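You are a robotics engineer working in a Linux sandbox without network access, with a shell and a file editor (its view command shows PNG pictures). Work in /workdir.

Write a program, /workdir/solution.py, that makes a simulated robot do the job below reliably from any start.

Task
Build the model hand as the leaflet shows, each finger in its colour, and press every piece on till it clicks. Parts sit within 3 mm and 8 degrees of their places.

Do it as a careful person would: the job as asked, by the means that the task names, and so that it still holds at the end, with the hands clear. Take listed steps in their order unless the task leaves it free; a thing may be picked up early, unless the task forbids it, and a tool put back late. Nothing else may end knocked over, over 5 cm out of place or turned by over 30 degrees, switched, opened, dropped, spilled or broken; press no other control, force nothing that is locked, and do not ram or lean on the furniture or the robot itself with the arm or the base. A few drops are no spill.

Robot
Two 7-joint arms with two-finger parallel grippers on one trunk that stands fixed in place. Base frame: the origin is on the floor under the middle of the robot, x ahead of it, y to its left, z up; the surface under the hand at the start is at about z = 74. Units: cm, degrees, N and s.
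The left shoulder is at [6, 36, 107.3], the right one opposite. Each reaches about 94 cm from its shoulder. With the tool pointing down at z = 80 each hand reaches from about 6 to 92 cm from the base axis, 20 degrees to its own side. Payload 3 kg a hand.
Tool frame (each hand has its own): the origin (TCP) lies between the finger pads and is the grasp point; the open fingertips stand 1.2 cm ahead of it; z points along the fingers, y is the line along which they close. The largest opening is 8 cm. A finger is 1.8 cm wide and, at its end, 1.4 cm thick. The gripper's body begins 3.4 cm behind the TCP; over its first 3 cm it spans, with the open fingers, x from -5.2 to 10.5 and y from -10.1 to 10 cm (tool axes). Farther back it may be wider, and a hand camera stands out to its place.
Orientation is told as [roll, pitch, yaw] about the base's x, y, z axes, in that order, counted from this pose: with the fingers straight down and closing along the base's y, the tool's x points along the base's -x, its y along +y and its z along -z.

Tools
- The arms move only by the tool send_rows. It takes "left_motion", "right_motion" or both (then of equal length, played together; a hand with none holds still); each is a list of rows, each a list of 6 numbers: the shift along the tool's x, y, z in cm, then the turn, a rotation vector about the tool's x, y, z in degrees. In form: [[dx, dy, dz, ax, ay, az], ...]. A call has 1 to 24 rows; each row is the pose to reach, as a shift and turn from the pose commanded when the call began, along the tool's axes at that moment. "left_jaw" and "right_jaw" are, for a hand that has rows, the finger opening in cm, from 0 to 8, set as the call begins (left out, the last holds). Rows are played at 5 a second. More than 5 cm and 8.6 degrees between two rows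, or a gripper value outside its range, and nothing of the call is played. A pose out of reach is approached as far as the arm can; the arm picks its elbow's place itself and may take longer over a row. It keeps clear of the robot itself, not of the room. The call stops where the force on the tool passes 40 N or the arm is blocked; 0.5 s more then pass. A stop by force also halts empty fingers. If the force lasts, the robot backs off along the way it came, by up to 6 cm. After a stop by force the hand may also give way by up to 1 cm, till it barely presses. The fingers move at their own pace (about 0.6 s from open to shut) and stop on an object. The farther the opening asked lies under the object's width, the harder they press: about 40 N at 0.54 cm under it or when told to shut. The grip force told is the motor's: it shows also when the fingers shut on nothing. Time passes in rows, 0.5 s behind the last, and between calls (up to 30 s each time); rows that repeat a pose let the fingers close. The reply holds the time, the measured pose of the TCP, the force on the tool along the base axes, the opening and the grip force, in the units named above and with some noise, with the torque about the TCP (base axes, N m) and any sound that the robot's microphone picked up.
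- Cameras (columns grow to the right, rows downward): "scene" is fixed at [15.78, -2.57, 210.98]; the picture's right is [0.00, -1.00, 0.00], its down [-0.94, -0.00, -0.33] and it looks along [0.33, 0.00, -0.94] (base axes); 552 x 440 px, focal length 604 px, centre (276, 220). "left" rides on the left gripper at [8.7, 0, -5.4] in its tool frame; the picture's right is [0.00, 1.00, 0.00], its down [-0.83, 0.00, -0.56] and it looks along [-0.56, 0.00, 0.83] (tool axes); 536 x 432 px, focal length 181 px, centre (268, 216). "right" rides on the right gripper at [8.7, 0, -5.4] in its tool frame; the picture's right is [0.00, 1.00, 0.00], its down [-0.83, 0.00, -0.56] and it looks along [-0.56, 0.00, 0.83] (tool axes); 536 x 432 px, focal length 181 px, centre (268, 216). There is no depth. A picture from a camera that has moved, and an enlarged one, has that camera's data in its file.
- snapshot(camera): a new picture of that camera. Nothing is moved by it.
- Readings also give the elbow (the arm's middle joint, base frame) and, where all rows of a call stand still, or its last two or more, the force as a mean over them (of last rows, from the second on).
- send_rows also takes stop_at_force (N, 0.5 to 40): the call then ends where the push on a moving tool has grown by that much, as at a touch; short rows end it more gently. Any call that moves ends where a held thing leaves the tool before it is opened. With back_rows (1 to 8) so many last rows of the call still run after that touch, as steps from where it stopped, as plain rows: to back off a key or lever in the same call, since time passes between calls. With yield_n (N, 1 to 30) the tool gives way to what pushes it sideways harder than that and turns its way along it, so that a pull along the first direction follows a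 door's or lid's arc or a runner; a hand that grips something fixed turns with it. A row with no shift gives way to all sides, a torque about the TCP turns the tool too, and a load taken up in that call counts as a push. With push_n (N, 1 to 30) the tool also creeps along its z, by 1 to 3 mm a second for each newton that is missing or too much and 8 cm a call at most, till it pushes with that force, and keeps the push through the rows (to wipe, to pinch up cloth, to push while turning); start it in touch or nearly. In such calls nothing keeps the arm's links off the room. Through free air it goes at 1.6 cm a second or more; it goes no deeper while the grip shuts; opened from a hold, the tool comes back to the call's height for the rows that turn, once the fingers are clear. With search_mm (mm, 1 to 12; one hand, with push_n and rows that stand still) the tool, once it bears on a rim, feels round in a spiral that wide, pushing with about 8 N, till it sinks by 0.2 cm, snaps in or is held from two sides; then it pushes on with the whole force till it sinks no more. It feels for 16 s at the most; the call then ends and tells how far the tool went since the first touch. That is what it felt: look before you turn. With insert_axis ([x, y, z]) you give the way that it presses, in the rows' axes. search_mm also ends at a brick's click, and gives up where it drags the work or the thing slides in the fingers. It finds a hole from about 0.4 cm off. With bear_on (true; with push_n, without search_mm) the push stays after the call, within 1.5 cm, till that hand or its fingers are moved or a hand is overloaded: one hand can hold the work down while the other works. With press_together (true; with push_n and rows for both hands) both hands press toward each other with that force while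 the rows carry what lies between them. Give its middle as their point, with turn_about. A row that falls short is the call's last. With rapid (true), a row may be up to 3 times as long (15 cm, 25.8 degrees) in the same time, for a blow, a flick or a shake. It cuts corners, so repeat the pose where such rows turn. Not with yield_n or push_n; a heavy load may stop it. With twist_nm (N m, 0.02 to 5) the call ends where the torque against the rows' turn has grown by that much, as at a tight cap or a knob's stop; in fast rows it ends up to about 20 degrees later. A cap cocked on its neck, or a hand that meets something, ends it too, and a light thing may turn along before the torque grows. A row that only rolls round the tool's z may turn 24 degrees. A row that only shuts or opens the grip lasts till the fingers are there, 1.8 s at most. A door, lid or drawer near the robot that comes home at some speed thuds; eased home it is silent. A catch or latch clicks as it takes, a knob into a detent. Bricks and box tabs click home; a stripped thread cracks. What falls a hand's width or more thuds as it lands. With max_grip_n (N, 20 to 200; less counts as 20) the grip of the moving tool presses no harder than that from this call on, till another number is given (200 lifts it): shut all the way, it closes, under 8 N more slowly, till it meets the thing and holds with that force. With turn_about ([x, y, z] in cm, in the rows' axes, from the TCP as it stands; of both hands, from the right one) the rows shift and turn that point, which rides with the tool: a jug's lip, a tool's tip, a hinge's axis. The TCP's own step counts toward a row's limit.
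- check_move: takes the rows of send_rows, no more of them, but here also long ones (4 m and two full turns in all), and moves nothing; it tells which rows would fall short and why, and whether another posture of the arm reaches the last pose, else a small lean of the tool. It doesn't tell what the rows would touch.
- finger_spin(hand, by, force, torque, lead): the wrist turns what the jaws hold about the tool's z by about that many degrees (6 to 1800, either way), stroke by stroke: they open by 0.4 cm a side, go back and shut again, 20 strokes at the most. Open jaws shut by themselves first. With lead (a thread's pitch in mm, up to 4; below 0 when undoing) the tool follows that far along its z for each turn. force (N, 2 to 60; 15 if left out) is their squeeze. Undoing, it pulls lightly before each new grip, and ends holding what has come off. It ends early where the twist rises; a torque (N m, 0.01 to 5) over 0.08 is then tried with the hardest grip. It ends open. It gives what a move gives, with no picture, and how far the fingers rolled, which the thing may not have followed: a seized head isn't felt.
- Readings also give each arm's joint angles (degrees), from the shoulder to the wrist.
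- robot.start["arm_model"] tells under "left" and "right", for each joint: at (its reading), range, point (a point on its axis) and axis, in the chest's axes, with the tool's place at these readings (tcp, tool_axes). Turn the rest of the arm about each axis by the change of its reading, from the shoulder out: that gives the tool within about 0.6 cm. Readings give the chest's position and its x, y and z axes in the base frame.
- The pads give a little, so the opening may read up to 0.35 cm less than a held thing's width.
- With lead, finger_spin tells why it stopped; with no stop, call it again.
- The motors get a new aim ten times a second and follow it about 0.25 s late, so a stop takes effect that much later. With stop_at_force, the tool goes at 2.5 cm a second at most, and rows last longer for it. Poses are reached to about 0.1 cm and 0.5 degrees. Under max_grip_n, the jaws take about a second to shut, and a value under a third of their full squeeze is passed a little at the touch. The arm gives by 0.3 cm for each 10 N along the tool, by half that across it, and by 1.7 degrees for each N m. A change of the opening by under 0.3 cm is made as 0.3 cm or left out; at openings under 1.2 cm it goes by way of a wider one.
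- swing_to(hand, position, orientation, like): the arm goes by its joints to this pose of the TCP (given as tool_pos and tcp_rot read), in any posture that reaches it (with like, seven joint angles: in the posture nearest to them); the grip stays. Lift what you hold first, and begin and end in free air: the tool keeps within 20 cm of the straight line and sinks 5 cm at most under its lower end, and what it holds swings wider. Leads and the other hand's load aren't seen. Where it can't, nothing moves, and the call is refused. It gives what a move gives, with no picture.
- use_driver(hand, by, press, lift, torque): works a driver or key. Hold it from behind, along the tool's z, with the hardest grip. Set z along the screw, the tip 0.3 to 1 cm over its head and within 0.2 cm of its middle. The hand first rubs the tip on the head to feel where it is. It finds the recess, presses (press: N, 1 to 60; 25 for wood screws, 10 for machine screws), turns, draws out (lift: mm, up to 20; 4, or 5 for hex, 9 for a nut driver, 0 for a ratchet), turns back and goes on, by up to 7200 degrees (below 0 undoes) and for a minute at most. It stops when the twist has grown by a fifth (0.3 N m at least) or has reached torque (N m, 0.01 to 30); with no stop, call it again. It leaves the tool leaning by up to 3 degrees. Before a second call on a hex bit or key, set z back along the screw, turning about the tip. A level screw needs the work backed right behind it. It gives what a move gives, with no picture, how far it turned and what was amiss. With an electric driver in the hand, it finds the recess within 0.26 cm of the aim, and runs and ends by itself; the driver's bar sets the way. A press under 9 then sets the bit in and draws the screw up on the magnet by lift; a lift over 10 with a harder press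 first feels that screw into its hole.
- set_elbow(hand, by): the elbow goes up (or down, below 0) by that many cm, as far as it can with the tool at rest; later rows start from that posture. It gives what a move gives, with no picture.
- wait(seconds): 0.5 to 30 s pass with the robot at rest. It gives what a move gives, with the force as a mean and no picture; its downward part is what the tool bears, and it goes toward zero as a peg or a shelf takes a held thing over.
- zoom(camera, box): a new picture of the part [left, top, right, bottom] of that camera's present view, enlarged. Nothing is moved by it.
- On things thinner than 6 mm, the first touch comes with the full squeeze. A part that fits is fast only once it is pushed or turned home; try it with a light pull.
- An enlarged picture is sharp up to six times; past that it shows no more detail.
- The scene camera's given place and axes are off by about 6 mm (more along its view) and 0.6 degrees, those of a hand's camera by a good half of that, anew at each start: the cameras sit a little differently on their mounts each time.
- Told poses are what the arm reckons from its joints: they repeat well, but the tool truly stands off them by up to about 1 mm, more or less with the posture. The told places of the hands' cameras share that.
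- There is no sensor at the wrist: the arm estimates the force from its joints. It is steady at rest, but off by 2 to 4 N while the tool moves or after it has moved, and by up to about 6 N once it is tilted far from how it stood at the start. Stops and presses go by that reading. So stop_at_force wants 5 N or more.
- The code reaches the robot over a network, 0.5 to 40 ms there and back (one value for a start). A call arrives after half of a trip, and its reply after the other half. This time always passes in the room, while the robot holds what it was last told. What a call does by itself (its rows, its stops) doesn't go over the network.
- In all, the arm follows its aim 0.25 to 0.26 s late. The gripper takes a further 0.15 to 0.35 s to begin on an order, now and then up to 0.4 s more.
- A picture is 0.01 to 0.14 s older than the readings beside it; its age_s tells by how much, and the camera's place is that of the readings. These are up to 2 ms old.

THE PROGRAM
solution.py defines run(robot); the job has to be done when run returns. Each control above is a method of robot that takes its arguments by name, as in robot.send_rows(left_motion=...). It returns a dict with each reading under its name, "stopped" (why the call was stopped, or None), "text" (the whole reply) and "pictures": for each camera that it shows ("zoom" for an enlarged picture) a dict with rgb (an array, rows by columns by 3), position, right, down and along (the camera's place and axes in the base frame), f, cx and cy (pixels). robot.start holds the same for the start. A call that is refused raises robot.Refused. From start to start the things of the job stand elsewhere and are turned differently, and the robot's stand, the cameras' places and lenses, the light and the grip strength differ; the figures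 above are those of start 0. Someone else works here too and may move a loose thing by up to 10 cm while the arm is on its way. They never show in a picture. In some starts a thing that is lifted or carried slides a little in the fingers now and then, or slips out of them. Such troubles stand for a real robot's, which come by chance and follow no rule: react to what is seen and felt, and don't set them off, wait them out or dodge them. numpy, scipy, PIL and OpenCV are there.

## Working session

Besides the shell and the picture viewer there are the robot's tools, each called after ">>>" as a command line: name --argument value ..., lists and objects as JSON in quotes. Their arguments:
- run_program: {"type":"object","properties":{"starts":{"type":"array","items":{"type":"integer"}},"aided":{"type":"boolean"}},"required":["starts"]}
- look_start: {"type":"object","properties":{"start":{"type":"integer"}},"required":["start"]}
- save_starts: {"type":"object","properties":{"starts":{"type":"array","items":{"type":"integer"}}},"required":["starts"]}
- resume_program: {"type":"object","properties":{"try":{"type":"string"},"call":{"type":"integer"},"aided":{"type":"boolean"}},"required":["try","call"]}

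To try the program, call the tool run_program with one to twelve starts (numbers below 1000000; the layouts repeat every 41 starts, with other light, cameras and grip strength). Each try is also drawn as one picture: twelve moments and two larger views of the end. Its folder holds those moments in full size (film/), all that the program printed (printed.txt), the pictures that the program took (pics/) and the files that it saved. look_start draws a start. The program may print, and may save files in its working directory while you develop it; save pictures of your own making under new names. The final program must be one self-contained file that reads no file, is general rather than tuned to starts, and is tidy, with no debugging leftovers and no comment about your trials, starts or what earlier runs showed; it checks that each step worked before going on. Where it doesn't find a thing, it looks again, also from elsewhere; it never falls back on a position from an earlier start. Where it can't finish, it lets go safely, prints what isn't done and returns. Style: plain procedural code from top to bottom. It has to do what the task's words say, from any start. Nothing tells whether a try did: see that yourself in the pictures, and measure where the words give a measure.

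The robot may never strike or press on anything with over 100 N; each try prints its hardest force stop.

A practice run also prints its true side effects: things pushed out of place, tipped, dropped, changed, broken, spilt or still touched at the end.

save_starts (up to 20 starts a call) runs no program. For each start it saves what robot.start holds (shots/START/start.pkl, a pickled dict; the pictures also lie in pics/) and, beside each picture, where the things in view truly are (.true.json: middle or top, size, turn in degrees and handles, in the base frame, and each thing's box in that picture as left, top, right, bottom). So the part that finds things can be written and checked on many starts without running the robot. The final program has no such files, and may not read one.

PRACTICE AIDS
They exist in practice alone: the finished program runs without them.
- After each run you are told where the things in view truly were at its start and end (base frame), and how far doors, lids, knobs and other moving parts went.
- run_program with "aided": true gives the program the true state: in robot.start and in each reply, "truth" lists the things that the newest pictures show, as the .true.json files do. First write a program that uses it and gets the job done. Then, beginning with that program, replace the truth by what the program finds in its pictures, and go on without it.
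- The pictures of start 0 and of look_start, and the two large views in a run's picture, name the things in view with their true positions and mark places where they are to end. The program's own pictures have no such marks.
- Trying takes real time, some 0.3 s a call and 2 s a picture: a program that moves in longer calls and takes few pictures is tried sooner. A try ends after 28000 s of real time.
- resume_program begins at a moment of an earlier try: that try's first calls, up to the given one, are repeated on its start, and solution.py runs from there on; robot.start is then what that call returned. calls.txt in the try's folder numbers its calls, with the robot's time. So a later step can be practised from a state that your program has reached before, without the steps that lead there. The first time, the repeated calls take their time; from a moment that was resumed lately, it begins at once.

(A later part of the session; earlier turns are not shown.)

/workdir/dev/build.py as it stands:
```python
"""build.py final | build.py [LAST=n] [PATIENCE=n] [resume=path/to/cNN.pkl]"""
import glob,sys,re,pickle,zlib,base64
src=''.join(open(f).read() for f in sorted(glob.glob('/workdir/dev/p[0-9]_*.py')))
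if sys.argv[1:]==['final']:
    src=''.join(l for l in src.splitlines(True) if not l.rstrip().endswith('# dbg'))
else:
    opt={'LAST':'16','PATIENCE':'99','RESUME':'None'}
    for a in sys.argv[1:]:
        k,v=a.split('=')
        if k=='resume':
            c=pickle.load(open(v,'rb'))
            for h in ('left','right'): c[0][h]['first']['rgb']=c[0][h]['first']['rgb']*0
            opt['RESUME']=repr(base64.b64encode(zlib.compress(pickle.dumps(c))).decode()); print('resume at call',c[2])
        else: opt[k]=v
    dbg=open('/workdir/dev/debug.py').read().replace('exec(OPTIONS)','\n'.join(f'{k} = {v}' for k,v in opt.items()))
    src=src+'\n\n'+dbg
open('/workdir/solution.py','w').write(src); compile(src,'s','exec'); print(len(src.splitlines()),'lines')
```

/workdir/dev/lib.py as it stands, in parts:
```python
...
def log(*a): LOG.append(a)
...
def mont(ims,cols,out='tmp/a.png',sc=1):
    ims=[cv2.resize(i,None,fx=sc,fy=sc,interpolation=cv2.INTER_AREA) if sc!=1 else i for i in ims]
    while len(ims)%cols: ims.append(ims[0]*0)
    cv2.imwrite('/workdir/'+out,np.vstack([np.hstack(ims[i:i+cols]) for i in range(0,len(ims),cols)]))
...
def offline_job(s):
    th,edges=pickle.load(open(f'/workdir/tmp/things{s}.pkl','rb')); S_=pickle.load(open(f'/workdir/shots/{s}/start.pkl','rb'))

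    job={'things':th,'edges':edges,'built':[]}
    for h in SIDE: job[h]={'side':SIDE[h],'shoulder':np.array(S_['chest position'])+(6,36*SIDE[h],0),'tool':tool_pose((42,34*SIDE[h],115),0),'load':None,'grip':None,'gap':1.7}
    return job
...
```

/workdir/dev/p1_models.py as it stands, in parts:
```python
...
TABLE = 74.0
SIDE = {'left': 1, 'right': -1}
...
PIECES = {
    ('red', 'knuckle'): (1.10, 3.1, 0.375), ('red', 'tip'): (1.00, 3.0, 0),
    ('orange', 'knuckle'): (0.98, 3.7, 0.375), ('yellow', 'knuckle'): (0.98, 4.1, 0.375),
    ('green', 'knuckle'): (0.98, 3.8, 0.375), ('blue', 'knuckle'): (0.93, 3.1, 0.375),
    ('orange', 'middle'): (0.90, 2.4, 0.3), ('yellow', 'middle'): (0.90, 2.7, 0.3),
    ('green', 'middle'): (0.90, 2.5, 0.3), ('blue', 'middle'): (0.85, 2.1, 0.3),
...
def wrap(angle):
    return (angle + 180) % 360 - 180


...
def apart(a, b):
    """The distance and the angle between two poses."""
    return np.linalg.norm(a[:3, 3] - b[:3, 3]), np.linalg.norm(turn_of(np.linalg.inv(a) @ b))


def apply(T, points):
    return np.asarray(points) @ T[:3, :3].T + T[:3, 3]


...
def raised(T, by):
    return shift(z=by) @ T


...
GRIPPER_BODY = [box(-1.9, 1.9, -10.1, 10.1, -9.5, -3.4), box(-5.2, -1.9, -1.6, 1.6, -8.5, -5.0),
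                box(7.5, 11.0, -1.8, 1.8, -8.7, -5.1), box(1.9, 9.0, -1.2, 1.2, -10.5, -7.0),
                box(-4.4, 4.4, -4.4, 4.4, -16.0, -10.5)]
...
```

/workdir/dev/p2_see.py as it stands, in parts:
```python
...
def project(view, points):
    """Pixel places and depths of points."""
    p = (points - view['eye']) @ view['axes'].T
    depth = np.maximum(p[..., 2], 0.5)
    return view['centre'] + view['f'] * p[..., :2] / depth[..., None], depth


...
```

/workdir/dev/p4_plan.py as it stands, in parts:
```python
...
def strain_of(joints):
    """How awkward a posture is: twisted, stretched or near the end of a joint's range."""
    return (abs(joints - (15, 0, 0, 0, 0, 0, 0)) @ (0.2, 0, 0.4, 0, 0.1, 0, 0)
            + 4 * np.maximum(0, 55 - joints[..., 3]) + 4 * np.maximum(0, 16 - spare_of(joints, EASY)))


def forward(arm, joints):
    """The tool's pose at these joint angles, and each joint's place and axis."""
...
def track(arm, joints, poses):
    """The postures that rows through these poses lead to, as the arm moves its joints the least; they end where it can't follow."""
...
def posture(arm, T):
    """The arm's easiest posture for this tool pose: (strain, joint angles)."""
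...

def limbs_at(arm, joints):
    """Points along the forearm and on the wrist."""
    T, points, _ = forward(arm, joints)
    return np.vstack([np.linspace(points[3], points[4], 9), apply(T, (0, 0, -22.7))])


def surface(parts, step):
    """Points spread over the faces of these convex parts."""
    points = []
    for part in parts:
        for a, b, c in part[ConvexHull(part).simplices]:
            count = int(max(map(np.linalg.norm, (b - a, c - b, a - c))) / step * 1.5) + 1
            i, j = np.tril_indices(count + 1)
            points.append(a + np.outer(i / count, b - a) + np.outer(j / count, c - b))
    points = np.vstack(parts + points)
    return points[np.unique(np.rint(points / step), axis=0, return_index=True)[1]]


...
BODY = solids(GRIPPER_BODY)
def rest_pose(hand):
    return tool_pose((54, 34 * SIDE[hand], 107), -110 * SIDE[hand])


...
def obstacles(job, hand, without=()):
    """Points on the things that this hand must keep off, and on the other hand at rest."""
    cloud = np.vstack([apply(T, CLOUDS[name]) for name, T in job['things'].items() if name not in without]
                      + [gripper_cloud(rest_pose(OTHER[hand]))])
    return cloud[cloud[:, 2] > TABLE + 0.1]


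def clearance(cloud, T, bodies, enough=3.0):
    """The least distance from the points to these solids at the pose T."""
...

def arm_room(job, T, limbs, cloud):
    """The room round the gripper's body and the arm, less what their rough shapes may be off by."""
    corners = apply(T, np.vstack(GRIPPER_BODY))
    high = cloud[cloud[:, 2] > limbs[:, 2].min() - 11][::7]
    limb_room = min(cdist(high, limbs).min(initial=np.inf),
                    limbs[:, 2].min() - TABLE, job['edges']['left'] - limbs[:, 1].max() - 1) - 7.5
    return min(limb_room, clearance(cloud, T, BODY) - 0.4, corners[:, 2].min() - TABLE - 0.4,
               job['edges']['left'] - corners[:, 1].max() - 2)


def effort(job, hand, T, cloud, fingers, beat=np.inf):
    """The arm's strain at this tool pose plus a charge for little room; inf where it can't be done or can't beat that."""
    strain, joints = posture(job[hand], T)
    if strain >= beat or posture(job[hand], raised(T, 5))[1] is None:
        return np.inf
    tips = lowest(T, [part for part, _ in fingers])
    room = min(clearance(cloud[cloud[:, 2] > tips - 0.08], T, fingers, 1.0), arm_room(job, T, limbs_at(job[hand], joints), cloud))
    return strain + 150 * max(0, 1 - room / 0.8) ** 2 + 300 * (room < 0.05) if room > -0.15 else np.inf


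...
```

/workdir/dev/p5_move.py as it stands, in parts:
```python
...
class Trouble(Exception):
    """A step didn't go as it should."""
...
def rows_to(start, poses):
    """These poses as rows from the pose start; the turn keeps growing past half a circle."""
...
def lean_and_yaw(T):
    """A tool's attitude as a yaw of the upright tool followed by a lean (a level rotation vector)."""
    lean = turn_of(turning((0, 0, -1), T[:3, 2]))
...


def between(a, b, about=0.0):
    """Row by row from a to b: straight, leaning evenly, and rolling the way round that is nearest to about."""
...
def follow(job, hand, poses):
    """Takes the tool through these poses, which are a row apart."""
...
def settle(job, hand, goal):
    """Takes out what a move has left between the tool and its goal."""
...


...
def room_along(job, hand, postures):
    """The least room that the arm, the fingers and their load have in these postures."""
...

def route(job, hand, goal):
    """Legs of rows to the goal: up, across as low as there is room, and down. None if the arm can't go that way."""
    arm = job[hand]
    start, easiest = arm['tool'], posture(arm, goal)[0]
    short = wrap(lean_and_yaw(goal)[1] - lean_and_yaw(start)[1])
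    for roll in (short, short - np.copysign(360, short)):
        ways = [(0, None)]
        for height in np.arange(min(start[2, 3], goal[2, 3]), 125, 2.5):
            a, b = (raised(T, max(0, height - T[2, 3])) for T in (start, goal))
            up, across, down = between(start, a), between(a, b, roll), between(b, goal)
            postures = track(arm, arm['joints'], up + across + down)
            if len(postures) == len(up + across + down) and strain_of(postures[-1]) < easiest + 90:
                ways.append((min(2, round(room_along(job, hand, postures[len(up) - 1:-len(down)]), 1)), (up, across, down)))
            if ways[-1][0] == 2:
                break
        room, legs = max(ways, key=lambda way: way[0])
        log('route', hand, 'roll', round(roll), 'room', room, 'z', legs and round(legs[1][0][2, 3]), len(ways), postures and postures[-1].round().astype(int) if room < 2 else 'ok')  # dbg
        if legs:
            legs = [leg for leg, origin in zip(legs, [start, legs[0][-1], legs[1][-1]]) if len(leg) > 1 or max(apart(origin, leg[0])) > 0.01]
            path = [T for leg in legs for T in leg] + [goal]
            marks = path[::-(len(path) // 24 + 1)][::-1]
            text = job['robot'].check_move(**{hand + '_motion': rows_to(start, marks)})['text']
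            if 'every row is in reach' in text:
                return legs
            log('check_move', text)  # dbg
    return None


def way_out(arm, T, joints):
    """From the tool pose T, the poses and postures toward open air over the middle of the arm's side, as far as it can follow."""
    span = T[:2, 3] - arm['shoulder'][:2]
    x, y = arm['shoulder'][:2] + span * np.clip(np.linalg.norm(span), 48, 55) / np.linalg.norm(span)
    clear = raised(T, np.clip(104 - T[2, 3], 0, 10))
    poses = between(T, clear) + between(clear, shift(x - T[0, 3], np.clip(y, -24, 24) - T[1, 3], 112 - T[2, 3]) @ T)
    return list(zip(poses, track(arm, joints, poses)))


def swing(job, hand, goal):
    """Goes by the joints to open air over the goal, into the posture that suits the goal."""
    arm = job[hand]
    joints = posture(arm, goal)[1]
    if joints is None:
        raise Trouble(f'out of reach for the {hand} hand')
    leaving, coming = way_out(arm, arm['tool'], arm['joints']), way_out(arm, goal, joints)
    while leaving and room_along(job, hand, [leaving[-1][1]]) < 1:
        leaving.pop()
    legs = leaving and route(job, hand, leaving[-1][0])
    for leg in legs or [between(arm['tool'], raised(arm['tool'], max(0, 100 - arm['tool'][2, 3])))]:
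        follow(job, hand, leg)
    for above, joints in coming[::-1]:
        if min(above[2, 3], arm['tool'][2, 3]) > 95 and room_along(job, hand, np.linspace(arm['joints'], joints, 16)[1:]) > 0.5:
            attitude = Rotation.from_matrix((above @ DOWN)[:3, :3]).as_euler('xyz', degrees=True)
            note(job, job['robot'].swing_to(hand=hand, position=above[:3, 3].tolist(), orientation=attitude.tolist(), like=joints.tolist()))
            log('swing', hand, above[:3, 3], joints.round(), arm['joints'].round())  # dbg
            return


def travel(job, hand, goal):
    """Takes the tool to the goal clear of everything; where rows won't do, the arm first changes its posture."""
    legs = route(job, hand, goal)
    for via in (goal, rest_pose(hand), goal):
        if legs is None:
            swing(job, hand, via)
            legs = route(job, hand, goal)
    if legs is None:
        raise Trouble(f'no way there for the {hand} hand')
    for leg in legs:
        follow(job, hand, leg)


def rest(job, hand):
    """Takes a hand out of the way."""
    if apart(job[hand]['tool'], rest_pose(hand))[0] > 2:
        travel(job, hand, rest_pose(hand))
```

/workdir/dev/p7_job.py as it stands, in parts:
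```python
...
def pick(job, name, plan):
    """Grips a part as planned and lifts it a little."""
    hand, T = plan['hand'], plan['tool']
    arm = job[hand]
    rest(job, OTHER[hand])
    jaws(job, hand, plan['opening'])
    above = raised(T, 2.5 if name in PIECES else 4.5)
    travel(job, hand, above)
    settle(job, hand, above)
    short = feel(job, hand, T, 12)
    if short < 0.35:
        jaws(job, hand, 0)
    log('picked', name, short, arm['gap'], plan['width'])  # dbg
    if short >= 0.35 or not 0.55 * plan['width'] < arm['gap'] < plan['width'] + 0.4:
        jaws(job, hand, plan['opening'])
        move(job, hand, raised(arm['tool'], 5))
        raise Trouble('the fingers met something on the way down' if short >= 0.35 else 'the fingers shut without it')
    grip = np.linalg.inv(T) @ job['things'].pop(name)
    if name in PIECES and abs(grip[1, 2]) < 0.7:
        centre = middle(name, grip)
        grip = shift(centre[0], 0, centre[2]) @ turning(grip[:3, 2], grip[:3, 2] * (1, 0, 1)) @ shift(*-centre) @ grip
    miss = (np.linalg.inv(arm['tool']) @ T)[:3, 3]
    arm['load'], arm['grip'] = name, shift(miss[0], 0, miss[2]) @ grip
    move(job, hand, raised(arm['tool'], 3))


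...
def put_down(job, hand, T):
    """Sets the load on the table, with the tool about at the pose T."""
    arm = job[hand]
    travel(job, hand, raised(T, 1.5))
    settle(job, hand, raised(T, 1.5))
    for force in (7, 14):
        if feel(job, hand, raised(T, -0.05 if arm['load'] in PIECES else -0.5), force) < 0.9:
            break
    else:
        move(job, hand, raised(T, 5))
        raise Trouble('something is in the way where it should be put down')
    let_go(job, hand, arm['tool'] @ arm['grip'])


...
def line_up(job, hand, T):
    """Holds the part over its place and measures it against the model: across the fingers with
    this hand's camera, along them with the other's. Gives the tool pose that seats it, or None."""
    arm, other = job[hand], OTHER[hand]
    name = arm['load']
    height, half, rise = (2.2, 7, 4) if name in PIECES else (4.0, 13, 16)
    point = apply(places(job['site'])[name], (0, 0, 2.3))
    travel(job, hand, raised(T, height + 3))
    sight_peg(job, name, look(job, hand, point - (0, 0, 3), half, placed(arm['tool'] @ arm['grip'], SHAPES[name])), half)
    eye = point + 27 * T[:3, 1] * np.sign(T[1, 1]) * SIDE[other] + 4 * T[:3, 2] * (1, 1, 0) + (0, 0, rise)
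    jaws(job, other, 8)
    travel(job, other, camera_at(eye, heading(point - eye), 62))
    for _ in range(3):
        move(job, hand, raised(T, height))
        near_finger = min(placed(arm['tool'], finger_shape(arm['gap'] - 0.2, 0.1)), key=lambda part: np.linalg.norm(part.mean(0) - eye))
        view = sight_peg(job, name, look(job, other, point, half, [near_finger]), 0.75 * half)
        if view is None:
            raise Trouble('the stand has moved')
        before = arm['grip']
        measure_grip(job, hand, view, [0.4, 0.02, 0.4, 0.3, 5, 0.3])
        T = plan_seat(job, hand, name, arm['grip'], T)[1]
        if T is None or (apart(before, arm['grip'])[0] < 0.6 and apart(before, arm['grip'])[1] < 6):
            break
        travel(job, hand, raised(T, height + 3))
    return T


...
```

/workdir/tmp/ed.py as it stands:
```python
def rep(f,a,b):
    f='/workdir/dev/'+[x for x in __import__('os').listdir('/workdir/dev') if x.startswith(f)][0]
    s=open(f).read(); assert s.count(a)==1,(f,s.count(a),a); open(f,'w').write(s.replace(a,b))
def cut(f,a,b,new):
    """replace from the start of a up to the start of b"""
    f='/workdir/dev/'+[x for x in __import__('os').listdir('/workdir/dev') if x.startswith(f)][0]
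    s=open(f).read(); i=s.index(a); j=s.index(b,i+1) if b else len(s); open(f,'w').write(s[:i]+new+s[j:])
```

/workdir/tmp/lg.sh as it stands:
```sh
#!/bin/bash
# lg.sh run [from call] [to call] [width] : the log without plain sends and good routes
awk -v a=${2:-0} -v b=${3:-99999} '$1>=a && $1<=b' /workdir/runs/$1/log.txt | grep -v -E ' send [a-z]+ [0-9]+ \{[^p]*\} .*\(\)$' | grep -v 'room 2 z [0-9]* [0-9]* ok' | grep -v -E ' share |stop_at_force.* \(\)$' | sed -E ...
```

>>> resume_program --try "023_start8" --call 158 --aided true

```text
start 8: the program crashed; ended at 394 s after 155 calls; force stops 0; side effects: model yellow0 is still touched; picture: runs/024_start8/film.png
truly, at the start (base frame, cm): wrist stand middle [62.7, -4.0, 77.8], turned 2.0 degrees; printed palm middle [73.1, -26.7, 79.3], turned -90.0 degrees; red knuckle joint middle [54.6, 20.6, 75.0], turned 81.0 degrees; red finger tip middle [55.3, 27.4, 74.9], turned 108.0 degrees; orange knuckle joint middle [66.8, 9.1, 75.8], turned -111.0 degrees; orange finger joint middle [50.0, -20.2, 75.8], turned -13.0 degrees; orange finger tip middle [37.3, 12.1, 74.8], turned 147.0 degrees; yellow knuckle joint middle [69.1, -38.5, 74.9], turned -61.0 degrees; yellow finger joint middle [77.1, 22.3, 74.9], turned -23.0 degrees; yellow finger tip middle [83.5, -28.6, 74.8], turned -14.0 degrees; green knuckle joint middle [66.7, -14.2, 74.9], turned 75.0 degrees; green finger joint middle [77.0, 11.9, 74.9], turned 109.0 degrees; green finger tip middle [71.0, 30.4, 74.8], turned 4.0 degrees; blue knuckle joint middle [85.3, -19.3, 74.9], turned 172.0 degrees; blue finger joint middle [54.8, 8.6, 74.8], turned -58.0 degrees; blue finger tip middle [66.3, 20.6, 75.6], turned 132.0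 degrees
truly, at the end (base frame, cm): wrist stand middle [47.8, -6.5, 77.8], turned 0.0 degrees; printed palm middle [46.1, -6.5, 85.0], turned 0.0 degrees; red knuckle joint middle [41.0, -6.5, 85.8], turned 95.0 degrees; red finger tip middle [41.0, -6.4, 88.3], turned 94.0 degrees; orange knuckle joint middle [44.4, -6.5, 90.8], turned -89.0 degrees; orange finger tip middle [37.3, 12.1, 74.8], turned 147.0 degrees; yellow knuckle joint middle [46.7, -6.4, 91.3], turned -90.0 degrees; yellow finger joint middle [77.1, 22.3, 74.9], turned -23.0 degrees; yellow finger tip middle [83.5, -28.6, 74.8], turned -14.0 degrees; green knuckle joint middle [49.0, -6.5, 90.8], turned -89.0 degrees; green finger joint middle [77.0, 11.9, 74.9], turned 109.0 degrees; green finger tip middle [71.0, 30.4, 74.8], turned 4.0 degrees; blue knuckle joint middle [66.1, -8.3, 74.9], turned -66.0 degrees; blue finger joint middle [54.8, 8.6, 74.8], turned -58.0 degrees; blue finger tip middle [66.3, 20.6, 75.6], turned 132.0 degrees; palm rest middle [73.2, -28.4, 75.4], turned -90.0 degrees
blue knuckle: the right hand didn't get there: stopped in row 2 (right hand): the arm was blocked (forearm on something outside); the commanded pose is now the measured one
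stopped at trouble
```

```bash
cd /workdir; bash tmp/lg.sh 024_start8 0 9999 210; tail -12 runs/024_start8/log.txt | cut -c1-330
```

```text
158 t0 r78 plan (orange knuckle) 169.00 (left (158 -24) 2.63)
169 t203 r89 neighbour long board 0.58 (0.09 0.05)
169 t203 r89 inspected (orange knuckle) 1.00 [0.32 2.44] ((ok [66.65 9.07 75.95] 249 90 err [-0.15 -0.03 0.15] -111.00 90))
169 t203 r89 plan (orange knuckle) 208.54 (right (159 -45) 2.66)
177 t213 r97 neighbour long board 0.54 (0.19 0.36)
177 t213 r98 inspected (orange knuckle) 1.00 [0.15 0.52] ((ok [66.77 9.17 75.95] 248 90 err [-0.03 0.07 0.15] -111.00 90))
177 t213 r98 plan (orange knuckle) 209.31 (right (158 -45) 2.65)
185 t222 r104 picked (orange knuckle) 0.08 1.81 1.95
190 t227 r112 sight 0.46 [0.01 0.1 -0.19] [0. -0.01 -0.02] ((stand [47.59 -6.43 77.61] 0 0 err [-0.21 0.07 -0.19] 0.00 0))
194 t231 r117 sight 0.57 [0.26 0.06 0.03] [-0.01 -0. 0.01] ((stand [47.85 -6.37 77.83] 0 0 err [0.05 0.13 0.03] 0.00 0))
194 t231 r117 grip (orange knuckle) 0.74 1 [-0.01 0. -0.02] [0. -0.58 0. ] ((ok [44.16 -6.51 93.07] 112 1 err [0.06 0.09 -0.03] -89.00 1))
196 t234 r122 send right 6 {stop_at_force:12} [45.02 -6.45 91.86] off [0.41 0.2 ] 1.81 [24 25 6 108 18 87 -158] ( touch6
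196 t234 r122 lowered 0 0 [-0.01 -0.06 0.36]
197 t236 r126 send right 8 {push_n:22 insert_axis:(0.70 -0.00 0.71)} [45.04 -6.39 91.39] off [0.47 0.22] 1.81 [24 26 6 108 18 87 -158] (heard: snap)
197 t236 r126 pressed (orange knuckle) (180 44) [0.01 -0. -0.11] True
199 t239 r128 STEP 11
199 t239 r128 plan (yellow knuckle) 16.19 (right (-150 -45) 3.29)
201 t241 r131 route right roll 30 room 0 z None 1 [8 -7 -7 105 15 69 -203]
212 t261 r148 inspected (yellow knuckle) 1.00 [0.07 2.17] ((yk [69.04 -38.38 74.95] -61 90 err [-0.06 0.12 0.05] -61.00 90))
212 t261 r148 plan (yellow knuckle) 16.36 (right (-151 -45) 3.29)
220 t269 r154 picked (yellow knuckle) 0.01 1.78 1.89
221 t270 r155 route right roll -29 room 0 z None 1 [13 -3 -17 121 47 30 112]
228 t287 r179 sight 0.68 [0. -0.04 -0.07] [-0. 0.01 0.04] ((stand [47.85 -6.44 77.73] 0 0 err [0.05 0.06 -0.07] 0.00 0))
232 t291 r185 sight 0.73 [-0.04 0.01 0. ] [0.01 -0. 0. ] ((stand [47.81 -6.43 77.8 ] 0 0 err [0.01 0.07 0. ] 0.00 0))
232 t291 r185 grip (yellow knuckle) 0.75 1 [0.08 0. -0.06] [0.01 -0.18 -0. ] ((yk [46.84 -6.38 93.58] 78 0 err [0.04 0.12 -0.02] -92.00 1))
234 t294 r191 lowered 0 0 [0.03 0.07 0.3 ]
235 t296 r196 send right 8 {push_n:22 insert_axis:(0.70 -0.00 0.71)} [47.25 -6.37 91.26] off [0.41 0.2 ] 1.78 [18 29 11 103 15 89 -156] (heard: snap)
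235 t296 r196 pressed (yellow knuckle) (180 45) [0.01 0.07 -0.11] True
237 t299 r199 STEP 10
237 t299 r199 plan (green knuckle) 7.35 (right (-16 -35) 3.32)
239 t301 r202 route right roll 164 room 0 z None 1 [8 28 20 56 16 132 -200]
249 t314 r216 inspected (green knuckle) 1.00 [0.24 1.27] ((gk [66.68 -14.18 74.95] 75 90 err [-0.02 0.02 0.05] 75.00 90))
249 t314 r216 plan (green knuckle) 7.57 (right (-15 -35) 3.32)
256 t322 r222 picked (green knuckle) 0.07 1.78 1.92
257 t322 r224 route right roll -164 room 0 z None 1 [19 50 -15 34 30 127 33]
263 t334 r240 sight 0.74 [-0. 0.02 -0.1 ] [-0. -0.03 0. ] ((stand [47.81 -6.43 77.7 ] 0 0 err [0.01 0.07 -0.1 ] 0.00 0))
267 t337 r247 sight 0.75 [0.01 0. -0.01] [0. -0. 0.01] ((stand [47.83 -6.43 77.79] 0 0 err [0.03 0.07 -0.01] 0.00 0))
267 t337 r247 grip (green knuckle) 0.77 1 [0.1 0. -0.07] [0. 0.62 0. ] ((gk [49.08 -6.48 93.08] -70 1 err [0.08 0.12 -0.02] -89.00 1))
269 t340 r254 lowered 0 0 [0.04 0.03 0.38]
270 t342 r259 send right 8 {push_n:22 insert_axis:(0.83 -0.00 0.56)} [49.59 -6.38 90.88] off [0.47 0.14] 1.78 [12 41 17 88 14 102 -153] (heard: snap)
270 t342 r259 pressed (green knuckle) (180 56) [0.04 0.05 -0.09] True
272 t345 r263 STEP 9
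272 t345 r263 plan (blue knuckle) 267.92 (right (68 20) 3.84)
286 t362 r282 inspected (blue knuckle) 1.00 [0.07 12.41] ((bk [85.18 -19.25 74.9 ] 172 90 err [-0.12 0.05 0. ] 172.00 89))
286 t362 r282 plan (blue knuckle) 267.69 (right (67 20) 3.84)
293 t371 r290 picked (blue knuckle) 0.08 1.70 2.44
294 t372 r291 aside (blue knuckle) 49.42 ([66.59 -7.96 75.63] (-155 20))
301 t385 r311 send right 1 {stop_at_force:7} [66.6 -7.96 75.62] off [0.04 0.43] 1.70 [17 59 11 73 -11 70 -175] ( touch1
303 t387 r313 plan (blue knuckle) 16.53 (right (-156 -24) 3.26)
310 t392 r319 inspected (blue knuckle) 1.00 [0.12 16.87] ((bk [66.05 -8.23 74.9 ] -66 90 err [-0.05 0.07 0. ] -66.00 89))
310 t392 r319 plan (blue knuckle) 16.16 (right (-156 -24) 3.26)
313 t394 r322 send right 2 {} [66.49 -8.52 81.7 ] off [1.3 1.04] 3.21 [19 37 3 116 -20 2 -162] (the right forearm leant on something, up to 47 N hardest press of base, trunk or arm so far: 46 N stops so far: 1 
313 t394 r322 TROUBLE (blue knuckle) the right hand didn't get there: stopped in row 2 (right hand): the arm was blocked (forearm on something outside)
313 t394 r322 follow:1027 < travel:1132 < pick:1327 < fetch:1355 < add_part:1553 < do_step:1579
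306 t390 r316 send right 1 {right_jaw:8.00} [ 67.61 -11.97  84.6 ] off [0.02 0.  ] 7.99 [  10   33    9  118  -18    6 -170] ()
307 t390 r317 route right roll 0 room 2 z 83 2 ok
309 t392 r318 send right 3 {} [66.3  -9.17 81.63] off [0.03 0.33] 7.99 [  17   37    4  117  -20    2 -165] ()
310 t392 r319 share (0.94)
310 t392 r319 share ()
310 t392 r319 inspected (blue knuckle) 1.00 [ 0.12 16.87] ((bk [66.05 -8.23 74.9 ] -66 90 err [-0.05  0.07  0.  ] -66.00 89))
310 t392 r319 plan (blue knuckle) 16.16 (right (-156 -24) 3.26)
311 t393 r320 send right 1 {right_jaw:3.26} [66.31 -9.19 81.61] off [0.03 0.  ] 3.21 [  17   37    4  117  -20    2 -165] ()
311 t393 r320 route right roll -1 room 2 z 81 3 ok
313 t394 r322 send right 2 {} [66.49 -8.52 81.7 ] off [1.3  1.04] 3.21 [  19   37    3  116  -20    2 -162] (the right forearm leant on something, up to 47 N hardest press of base, trunk or arm so far: 46 N stops so far: 1 stopped in row 2 (right hand): the arm was blocked (forearm on something outside); the commanded pose is no
313 t394 r322 TROUBLE (blue knuckle) the right hand didn't get there: stopped in row 2 (right hand): the arm was blocked (forearm on something outside); the commanded pose is now the measured one
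313 t394 r322 follow:1027 < travel:1132 < pick:1327 < fetch:1355 < add_part:1553 < do_step:1579
```

View /workdir/runs/024_start8/film.png

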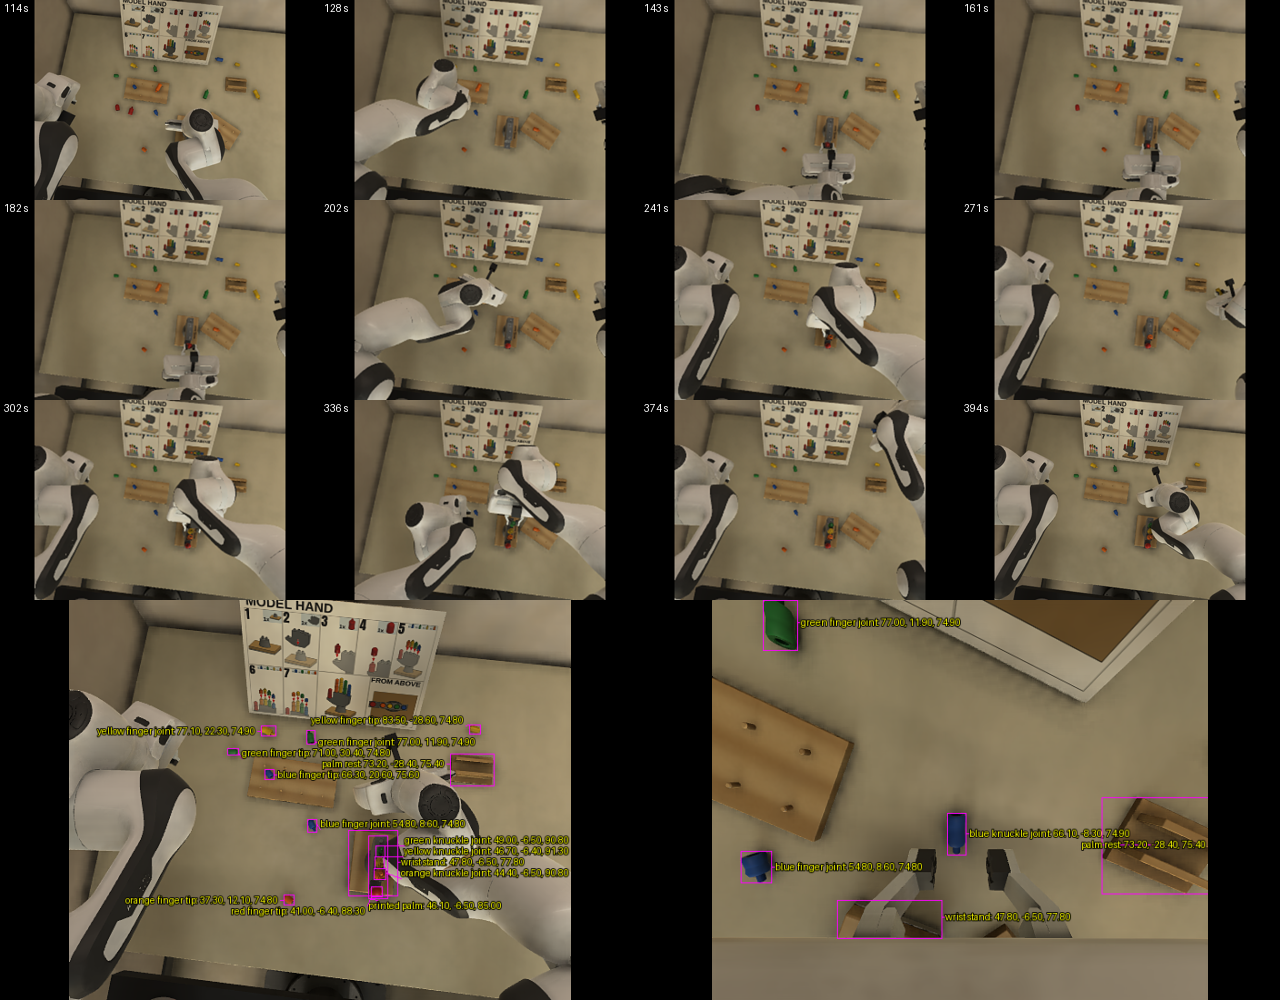

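```bash
cd /workdir; ls runs/024_start8/film; grep -E 'send left' runs/024_start8/log.txt | tail -1 | cut -c1-200; cat shots/8/pics/*scene.json | head -c 700; cat > tmp/t2.py <<'E'
exec(open('/workdir/dev/lib.py').read())
job=offline_job(8)
q=np.array([19,37,3,116,-20,2,-162.])
T,P,A=forward(job['right'],q); print(T[:3,3]); print(P); print(A)
top=np.array([46.7,-6.5,93.7])
L=limbs_at(job['right'],q); print(np.linalg.norm(L-top,axis=1))
d=top-P[4]; print('along',d@A[4],'q6axis',d@A[5],'other',d@np.cross(A[4],A[5]))
E
python tmp/t2.py
```

```text
00_114s.png
01_128s.png
02_143s.png
03_161s.png
04_182s.png
05_202s.png
06_241s.png
07_271s.png
08_302s.png
09_336s.png
10_374s.png
11_394s.png
274 t348 r265 send left 9 {} [ 54.08  34.02 106.97] off [0.08 0.51] 7.99 [ -35  -13   36  131    9   61 -115] ()
{"position": [38.98, 3.52, 178.38], "right": [0.0969, -0.9953, 0.0], "down": [-0.9719, -0.0946, -0.2155], "along": [0.2145, 0.0209, -0.9765], "f": 489.1, "cx": 276.0, "cy": 220.0, "age_s": 0.083}[66.81 -8.35 81.99]
[[  6.01 -36.   107.31]
 [  6.01 -36.   107.31]
 [ 23.99 -29.81 132.55]
 [ 30.07 -27.26 127.59]
 [ 52.82 -17.32  97.15]
 [ 52.82 -17.32  97.15]
 [ 58.74 -11.88 100.73]]
[[ 0.    0.    1.  ]
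 [-0.33  0.95  0.  ]
 [ 0.57  0.2   0.8 ]
 [-0.36  0.93  0.03]
 [ 0.41  0.19 -0.89]
 [-0.63  0.77 -0.13]
 [ 0.39  0.17 -0.9 ]]
[43.08 38.42 33.83 29.34 25.01 20.94 17.3  14.45 12.9  15.42]
along 2.622289829272372 q6axis 12.58154233501341 other 1.065432703563657
```

```bash
cd /workdir; cat > tmp/t2.py <<'E'
exec(open('/workdir/dev/lib.py').read())
job=offline_job(8)
c=json.load(open(glob.glob('shots/8/pics/*scene.json')[0]))
v={'eye':np.array(c['position']),'axes':np.array([c['right'],c['down'],c['along']]),'f':c['f'],'centre':np.array([c['cx'],c['cy']])}
ims=[]
for f,qs in (('11_394s',{'right':[19,37,3,116,-20,2,-162.],'left':[-35,-13,36,131,9,61,-115]}),('09_336s',None)):
    im=cv2.imread(f'runs/024_start8/film/{f}.png'); print(im.shape)
    if qs is None:
        L=[l for l in open('runs/024_start8/log.txt') if ' send ' in l and float(l.split()[1][1:])<=337]
        qs={h:[float(x) for x in [l for l in L if 'send '+h in l][-1].rsplit('[',1)[1].split(']')[0].split()] for h in SIDE}
    im=cv2.resize(im,None,fx=1.5,fy=1.5)
    for h,q in qs.items():
        T,P,A=forward(job[h],np.array(q,float))
        px=lambda p:tuple(int(x*1.5) for x in project(v,p)[0])
        for a,b in zip(P,np.vstack([P[1:],T[:3,3]])): cv2.line(im,px(a),px(b),(0,255,0),1)
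        cv2.line(im,px(P[4]),px(P[4]+13*A[5]),(0,0,255),2); cv2.line(im,px(P[4]),px(P[4]-6*A[5]),(255,0,0),2)
        cv2.line(im,px(P[3]),px(P[3]+10*A[3]),(0,0,255),2); cv2.line(im,px(P[3]),px(P[3]-10*A[3]),(255,0,0),2)
    ims.append(im)
mont(ims,2)
E
python tmp/t2.py
```

```text
(400, 640, 3)
(400, 640, 3)
```

View /workdir/tmp/a.png

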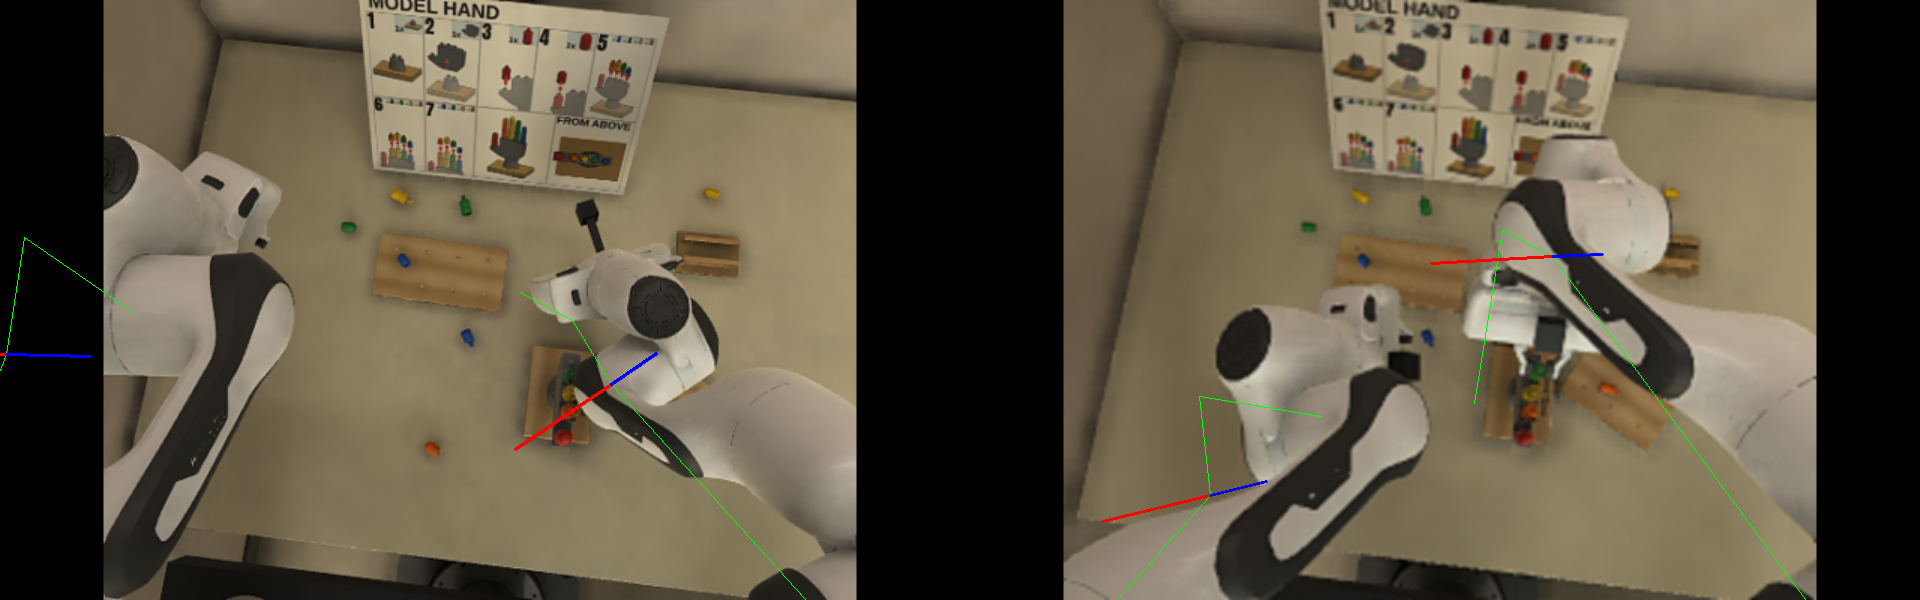

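```bash
cd /workdir; cat > tmp/e.py <<'E'
exec(open('/workdir/tmp/ed.py').read())
cut('p4','def limbs_at(','def surface(','''def limbs_at(arm, joints):
    """The middles of balls that cover the elbow, the wrist and the forearm, which bulges to one side of the wrist."""
    T, points, axes = forward(arm, joints)
    forearm = np.linspace(points[3], points[4], 9)
    bulge = forearm[4:] - arm['side'] * np.outer((2.5, 4.5, 5.5, 6.5, 7), axes[5])
    return np.vstack([forearm, bulge, points[3] + 4 * axes[3], points[3] - 4 * axes[3], apply(T, [(0, 0, -23.5), (0, 0, -19)])])


''')
cut('p4','def arm_room(','def effort(','''def limb_room(job, limbs, cloud):
    """The room round the arm, less what its rough shape may be off by."""
    high = cloud[cloud[:, 2] > limbs[:, 2].min() - 11][::5]
    return min(cdist(high, limbs).min(initial=np.inf), limbs[:, 2].min() - TABLE, job['edges']['left'] - limbs[:, 1].max() - 1) - 7.5


def arm_room(job, T, limbs, cloud):
    """The room round the gripper's body and the arm."""
    corners = apply(T, np.vstack(GRIPPER_BODY))
    return min(limb_room(job, limbs, cloud), clearance(cloud, T, BODY) - 0.4, corners[:, 2].min() - TABLE - 0.4,
               job['edges']['left'] - corners[:, 1].max() - 2)


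''')
cut('p5','def route(','def way_out(','''def route(job, hand, goal, above):
    """Legs of rows to so far above the goal: up, across as low as there is room, and down. None if the arm can't go that way."""
    arm, end, cloud = job[hand], raised(goal, above), obstacles(job, hand)
    start, easiest = arm['tool'], posture(arm, goal)[0]
    short = wrap(lean_and_yaw(goal)[1] - lean_and_yaw(start)[1])
    for roll in (short, short - np.copysign(360, short)):
        ways = [(0, None)]
        for height in np.arange(min(start[2, 3], end[2, 3]), 125, 2.5):
            a, b = (raised(T, max(0, height - T[2, 3])) for T in (start, end))
            up, across, down = between(start, a), between(a, b, roll), between(b, end)
            postures = track(arm, arm['joints'], up + across + down + [goal])
            if (len(postures) > len(up + across + down) and strain_of(postures[-1]) < easiest + 90
                    and all(limb_room(job, limbs_at(arm, joints), cloud) > -0.6 for joints in postures[len(up + across):])):
                room = room_along(job, hand, postures[len(up) - 1:len(up + across)])
                ways.append((min(2, round(room, 1)), (up, across, down)))
            if ways[-1][0] == 2:
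                break
        room, legs = max(ways, key=lambda way: way[0])
        log('route', hand, 'roll', round(roll), 'room', room, 'z', legs and round(legs[1][0][2, 3]), len(ways), postures and postures[-1].round().astype(int) if room < 2 else 'ok')  # dbg
        if legs:
            legs = [leg for leg, origin in zip(legs, [start, legs[0][-1], legs[1][-1]]) if len(leg) > 1 or max(apart(origin, leg[0])) > 0.01]
            path = [T for leg in legs for T in leg] + [goal]
            marks = path[::-(len(path) // 24 + 1)][::-1]
            text = job['robot'].check_move(**{hand + '_motion': rows_to(start, marks)})['text']
            if 'every row is in reach' in text:
                return legs
            log('check_move', text)  # dbg
    return None


''')
rep('p5','route(job, hand, leaving[-1][0])','route(job, hand, leaving[-1][0], 0)')
cut('p5','def travel(','def rest(','''def travel(job, hand, goal, above=0.0):
    """Takes the tool clear of everything to so far above the goal; where rows won't do, the arm first changes its posture."""
    legs = route(job, hand, goal, above)
    for via in (goal, rest_pose(hand), goal):
        if legs is None:
            swing(job, hand, via)
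            legs = route(job, hand, goal, above)
    if legs is None:
        raise Trouble(f'no way there for the {hand} hand')
    for leg in legs:
        follow(job, hand, leg)


''')
rep('p7','''    above = raised(T, 2.5 if name in PIECES else 4.5)
    travel(job, hand, above)
    settle(job, hand, above)
''','''    above = 2.5 if name in PIECES else 4.5
    travel(job, hand, T, above)
    settle(job, hand, raised(T, above))
''')
rep('p7','''    travel(job, hand, raised(T, 1.5))
''','''    travel(job, hand, T, 1.5)
''')
rep('p7','''    travel(job, hand, raised(T, height + 3))
    sight''','''    travel(job, hand, T, height + 3)
    sight''')
rep('p7','''        travel(job, hand, raised(T, height + 3))
    return''','''        travel(job, hand, T, height + 3)
    return''')
E
python tmp/e.py; cat > tmp/t2.py <<'E'
exec(open('/workdir/dev/lib.py').read())
job=offline_job(8)
c=json.load(open(glob.glob('shots/8/pics/*scene.json')[0]))
v={'eye':np.array(c['position']),'axes':np.array([c['right'],c['down'],c['along']]),'f':c['f'],'centre':np.array([c['cx'],c['cy']])}
ims=[]
for f,qs in (('11_394s',{'right':[19,37,3,116,-20,2,-162.],'left':[-35,-13,36,131,9,61,-115]}),('09_336s',None)):
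    im=cv2.imread(f'runs/024_start8/film/{f}.png')
    if qs is None:
        L=[l for l in open('runs/024_start8/log.txt') if ' send ' in l and float(l.split()[1][1:])<=337]
        qs={h:[float(x) for x in [l for l in L if 'send '+h in l][-1].rsplit('[',1)[1].split(']')[0].split()] for h in SIDE}
    im=cv2.resize(im[:,69:571],(552*3//2,660))
    for h,q in qs.items():
        for p in limbs_at(job[h],np.array(q,float)):
            u,d=project(v,p); cv2.circle(im,tuple(int(x*1.5) for x in u),int(1.5*6.9*v['f']/d),(0,255,0),1)
    ims.append(im)
mont(ims,2)
E
python tmp/t2.py
```

```text
(no output)
```

View /workdir/tmp/a.png

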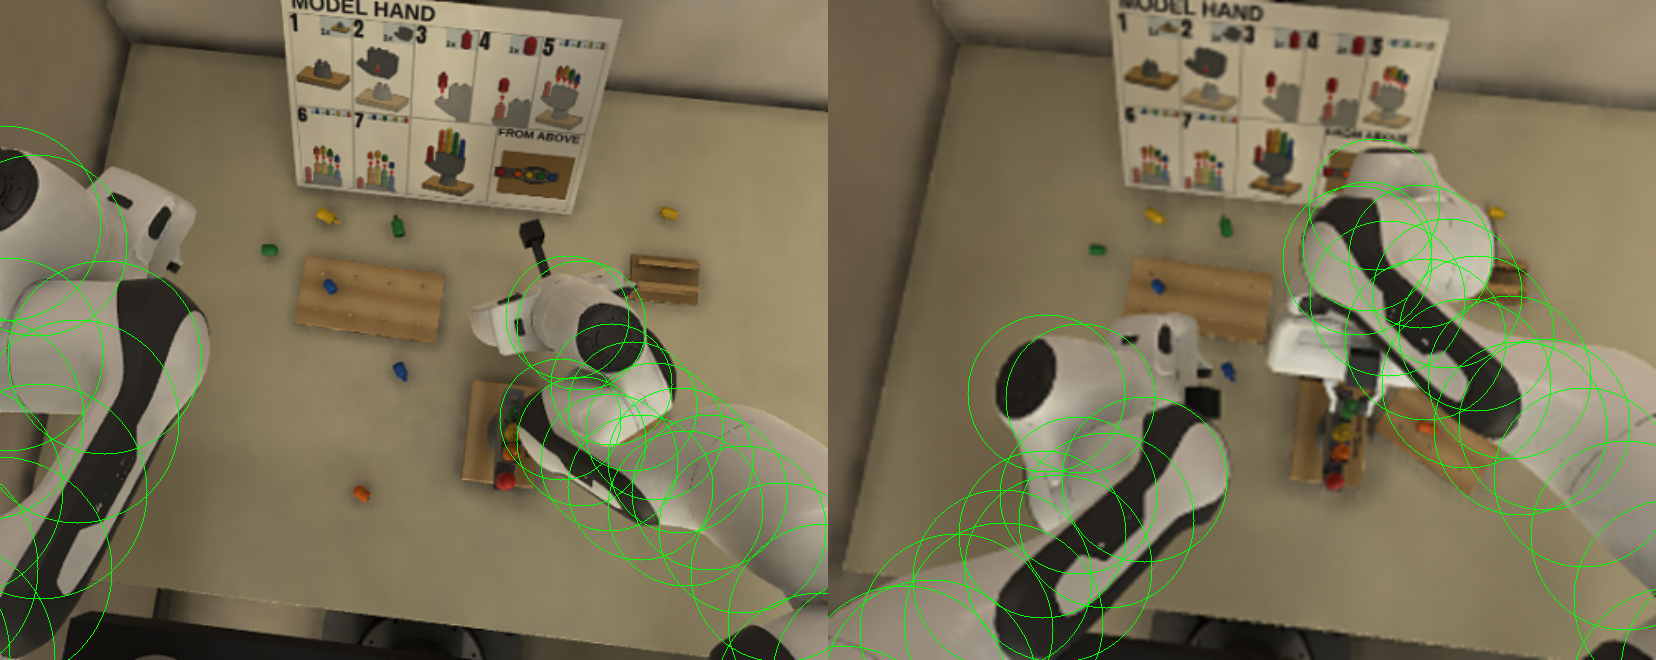

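```bash
cd /workdir; sed -i 's/(2.5, 4.5, 5.5, 6.5, 7)/(2.5, 4.5, 6, 7, 7.5)/' dev/p4_plan.py; python dev/build.py PATIENCE=1 LAST=16 resume=runs/024_start8/c07.pkl
```

```text
resume at call 272
1690 lines
```

>>> resume_program --try "024_start8" --call 272 --aided true

```text
start 8: the program crashed; ended at 568 s after 164 calls; force stops 0; side effects: none; picture: runs/025_start8/film.png
truly, at the start (base frame, cm): wrist stand middle [62.7, -4.0, 77.8], turned 2.0 degrees; printed palm middle [73.1, -26.7, 79.3], turned -90.0 degrees; red knuckle joint middle [54.6, 20.6, 75.0], turned 81.0 degrees; red finger tip middle [55.3, 27.4, 74.9], turned 108.0 degrees; orange knuckle joint middle [66.8, 9.1, 75.8], turned -111.0 degrees; orange finger joint middle [50.0, -20.2, 75.8], turned -13.0 degrees; orange finger tip middle [37.3, 12.1, 74.8], turned 147.0 degrees; yellow knuckle joint middle [69.1, -38.5, 74.9], turned -61.0 degrees; yellow finger joint middle [77.1, 22.3, 74.9], turned -23.0 degrees; yellow finger tip middle [83.5, -28.6, 74.8], turned -14.0 degrees; green knuckle joint middle [66.7, -14.2, 74.9], turned 75.0 degrees; green finger joint middle [77.0, 11.9, 74.9], turned 109.0 degrees; green finger tip middle [71.0, 30.4, 74.8], turned 4.0 degrees; blue knuckle joint middle [85.3, -19.3, 74.9], turned 172.0 degrees; blue finger joint middle [54.8, 8.6, 74.8], turned -58.0 degrees; blue finger tip middle [66.3, 20.6, 75.6], turned 132.0 degrees
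truly, at the end (base frame, cm): wrist stand middle [47.8, -6.5, 77.8], turned 0.0 degrees; printed palm middle [46.1, -6.5, 85.0], turned 0.0 degrees; red knuckle joint middle [41.0, -6.5, 85.8], turned 95.0 degrees; red finger tip middle [41.0, -6.5, 88.3], turned 94.0 degrees; orange knuckle joint middle [44.4, -6.5, 90.8], turned -89.0 degrees; orange finger joint middle [44.4, -6.5, 93.7], turned -93.0 degrees; orange finger tip middle [37.3, 12.1, 74.8], turned 147.0 degrees; yellow knuckle joint middle [46.7, -6.5, 91.3], turned -92.0 degrees; yellow finger joint middle [46.7, -6.6, 94.6], turned -120.0 degrees; yellow finger tip middle [83.5, -28.6, 74.8], turned -14.0 degrees; green knuckle joint middle [49.0, -6.5, 90.8], turned -89.0 degrees; green finger joint middle [77.0, 11.9, 74.9], turned 109.0 degrees; green finger tip middle [71.0, 30.4, 74.8], turned 4.0 degrees; blue knuckle joint middle [51.2, -6.5, 89.8], turned -90.0 degrees; blue finger joint middle [54.8, 8.6, 74.8], turned -58.0 degrees; blue finger tip middle [66.3, 20.6, 75.6], turned 132.0 degrees
yellow middle: the left hand didn't get there: out of reach
stopped at trouble
```

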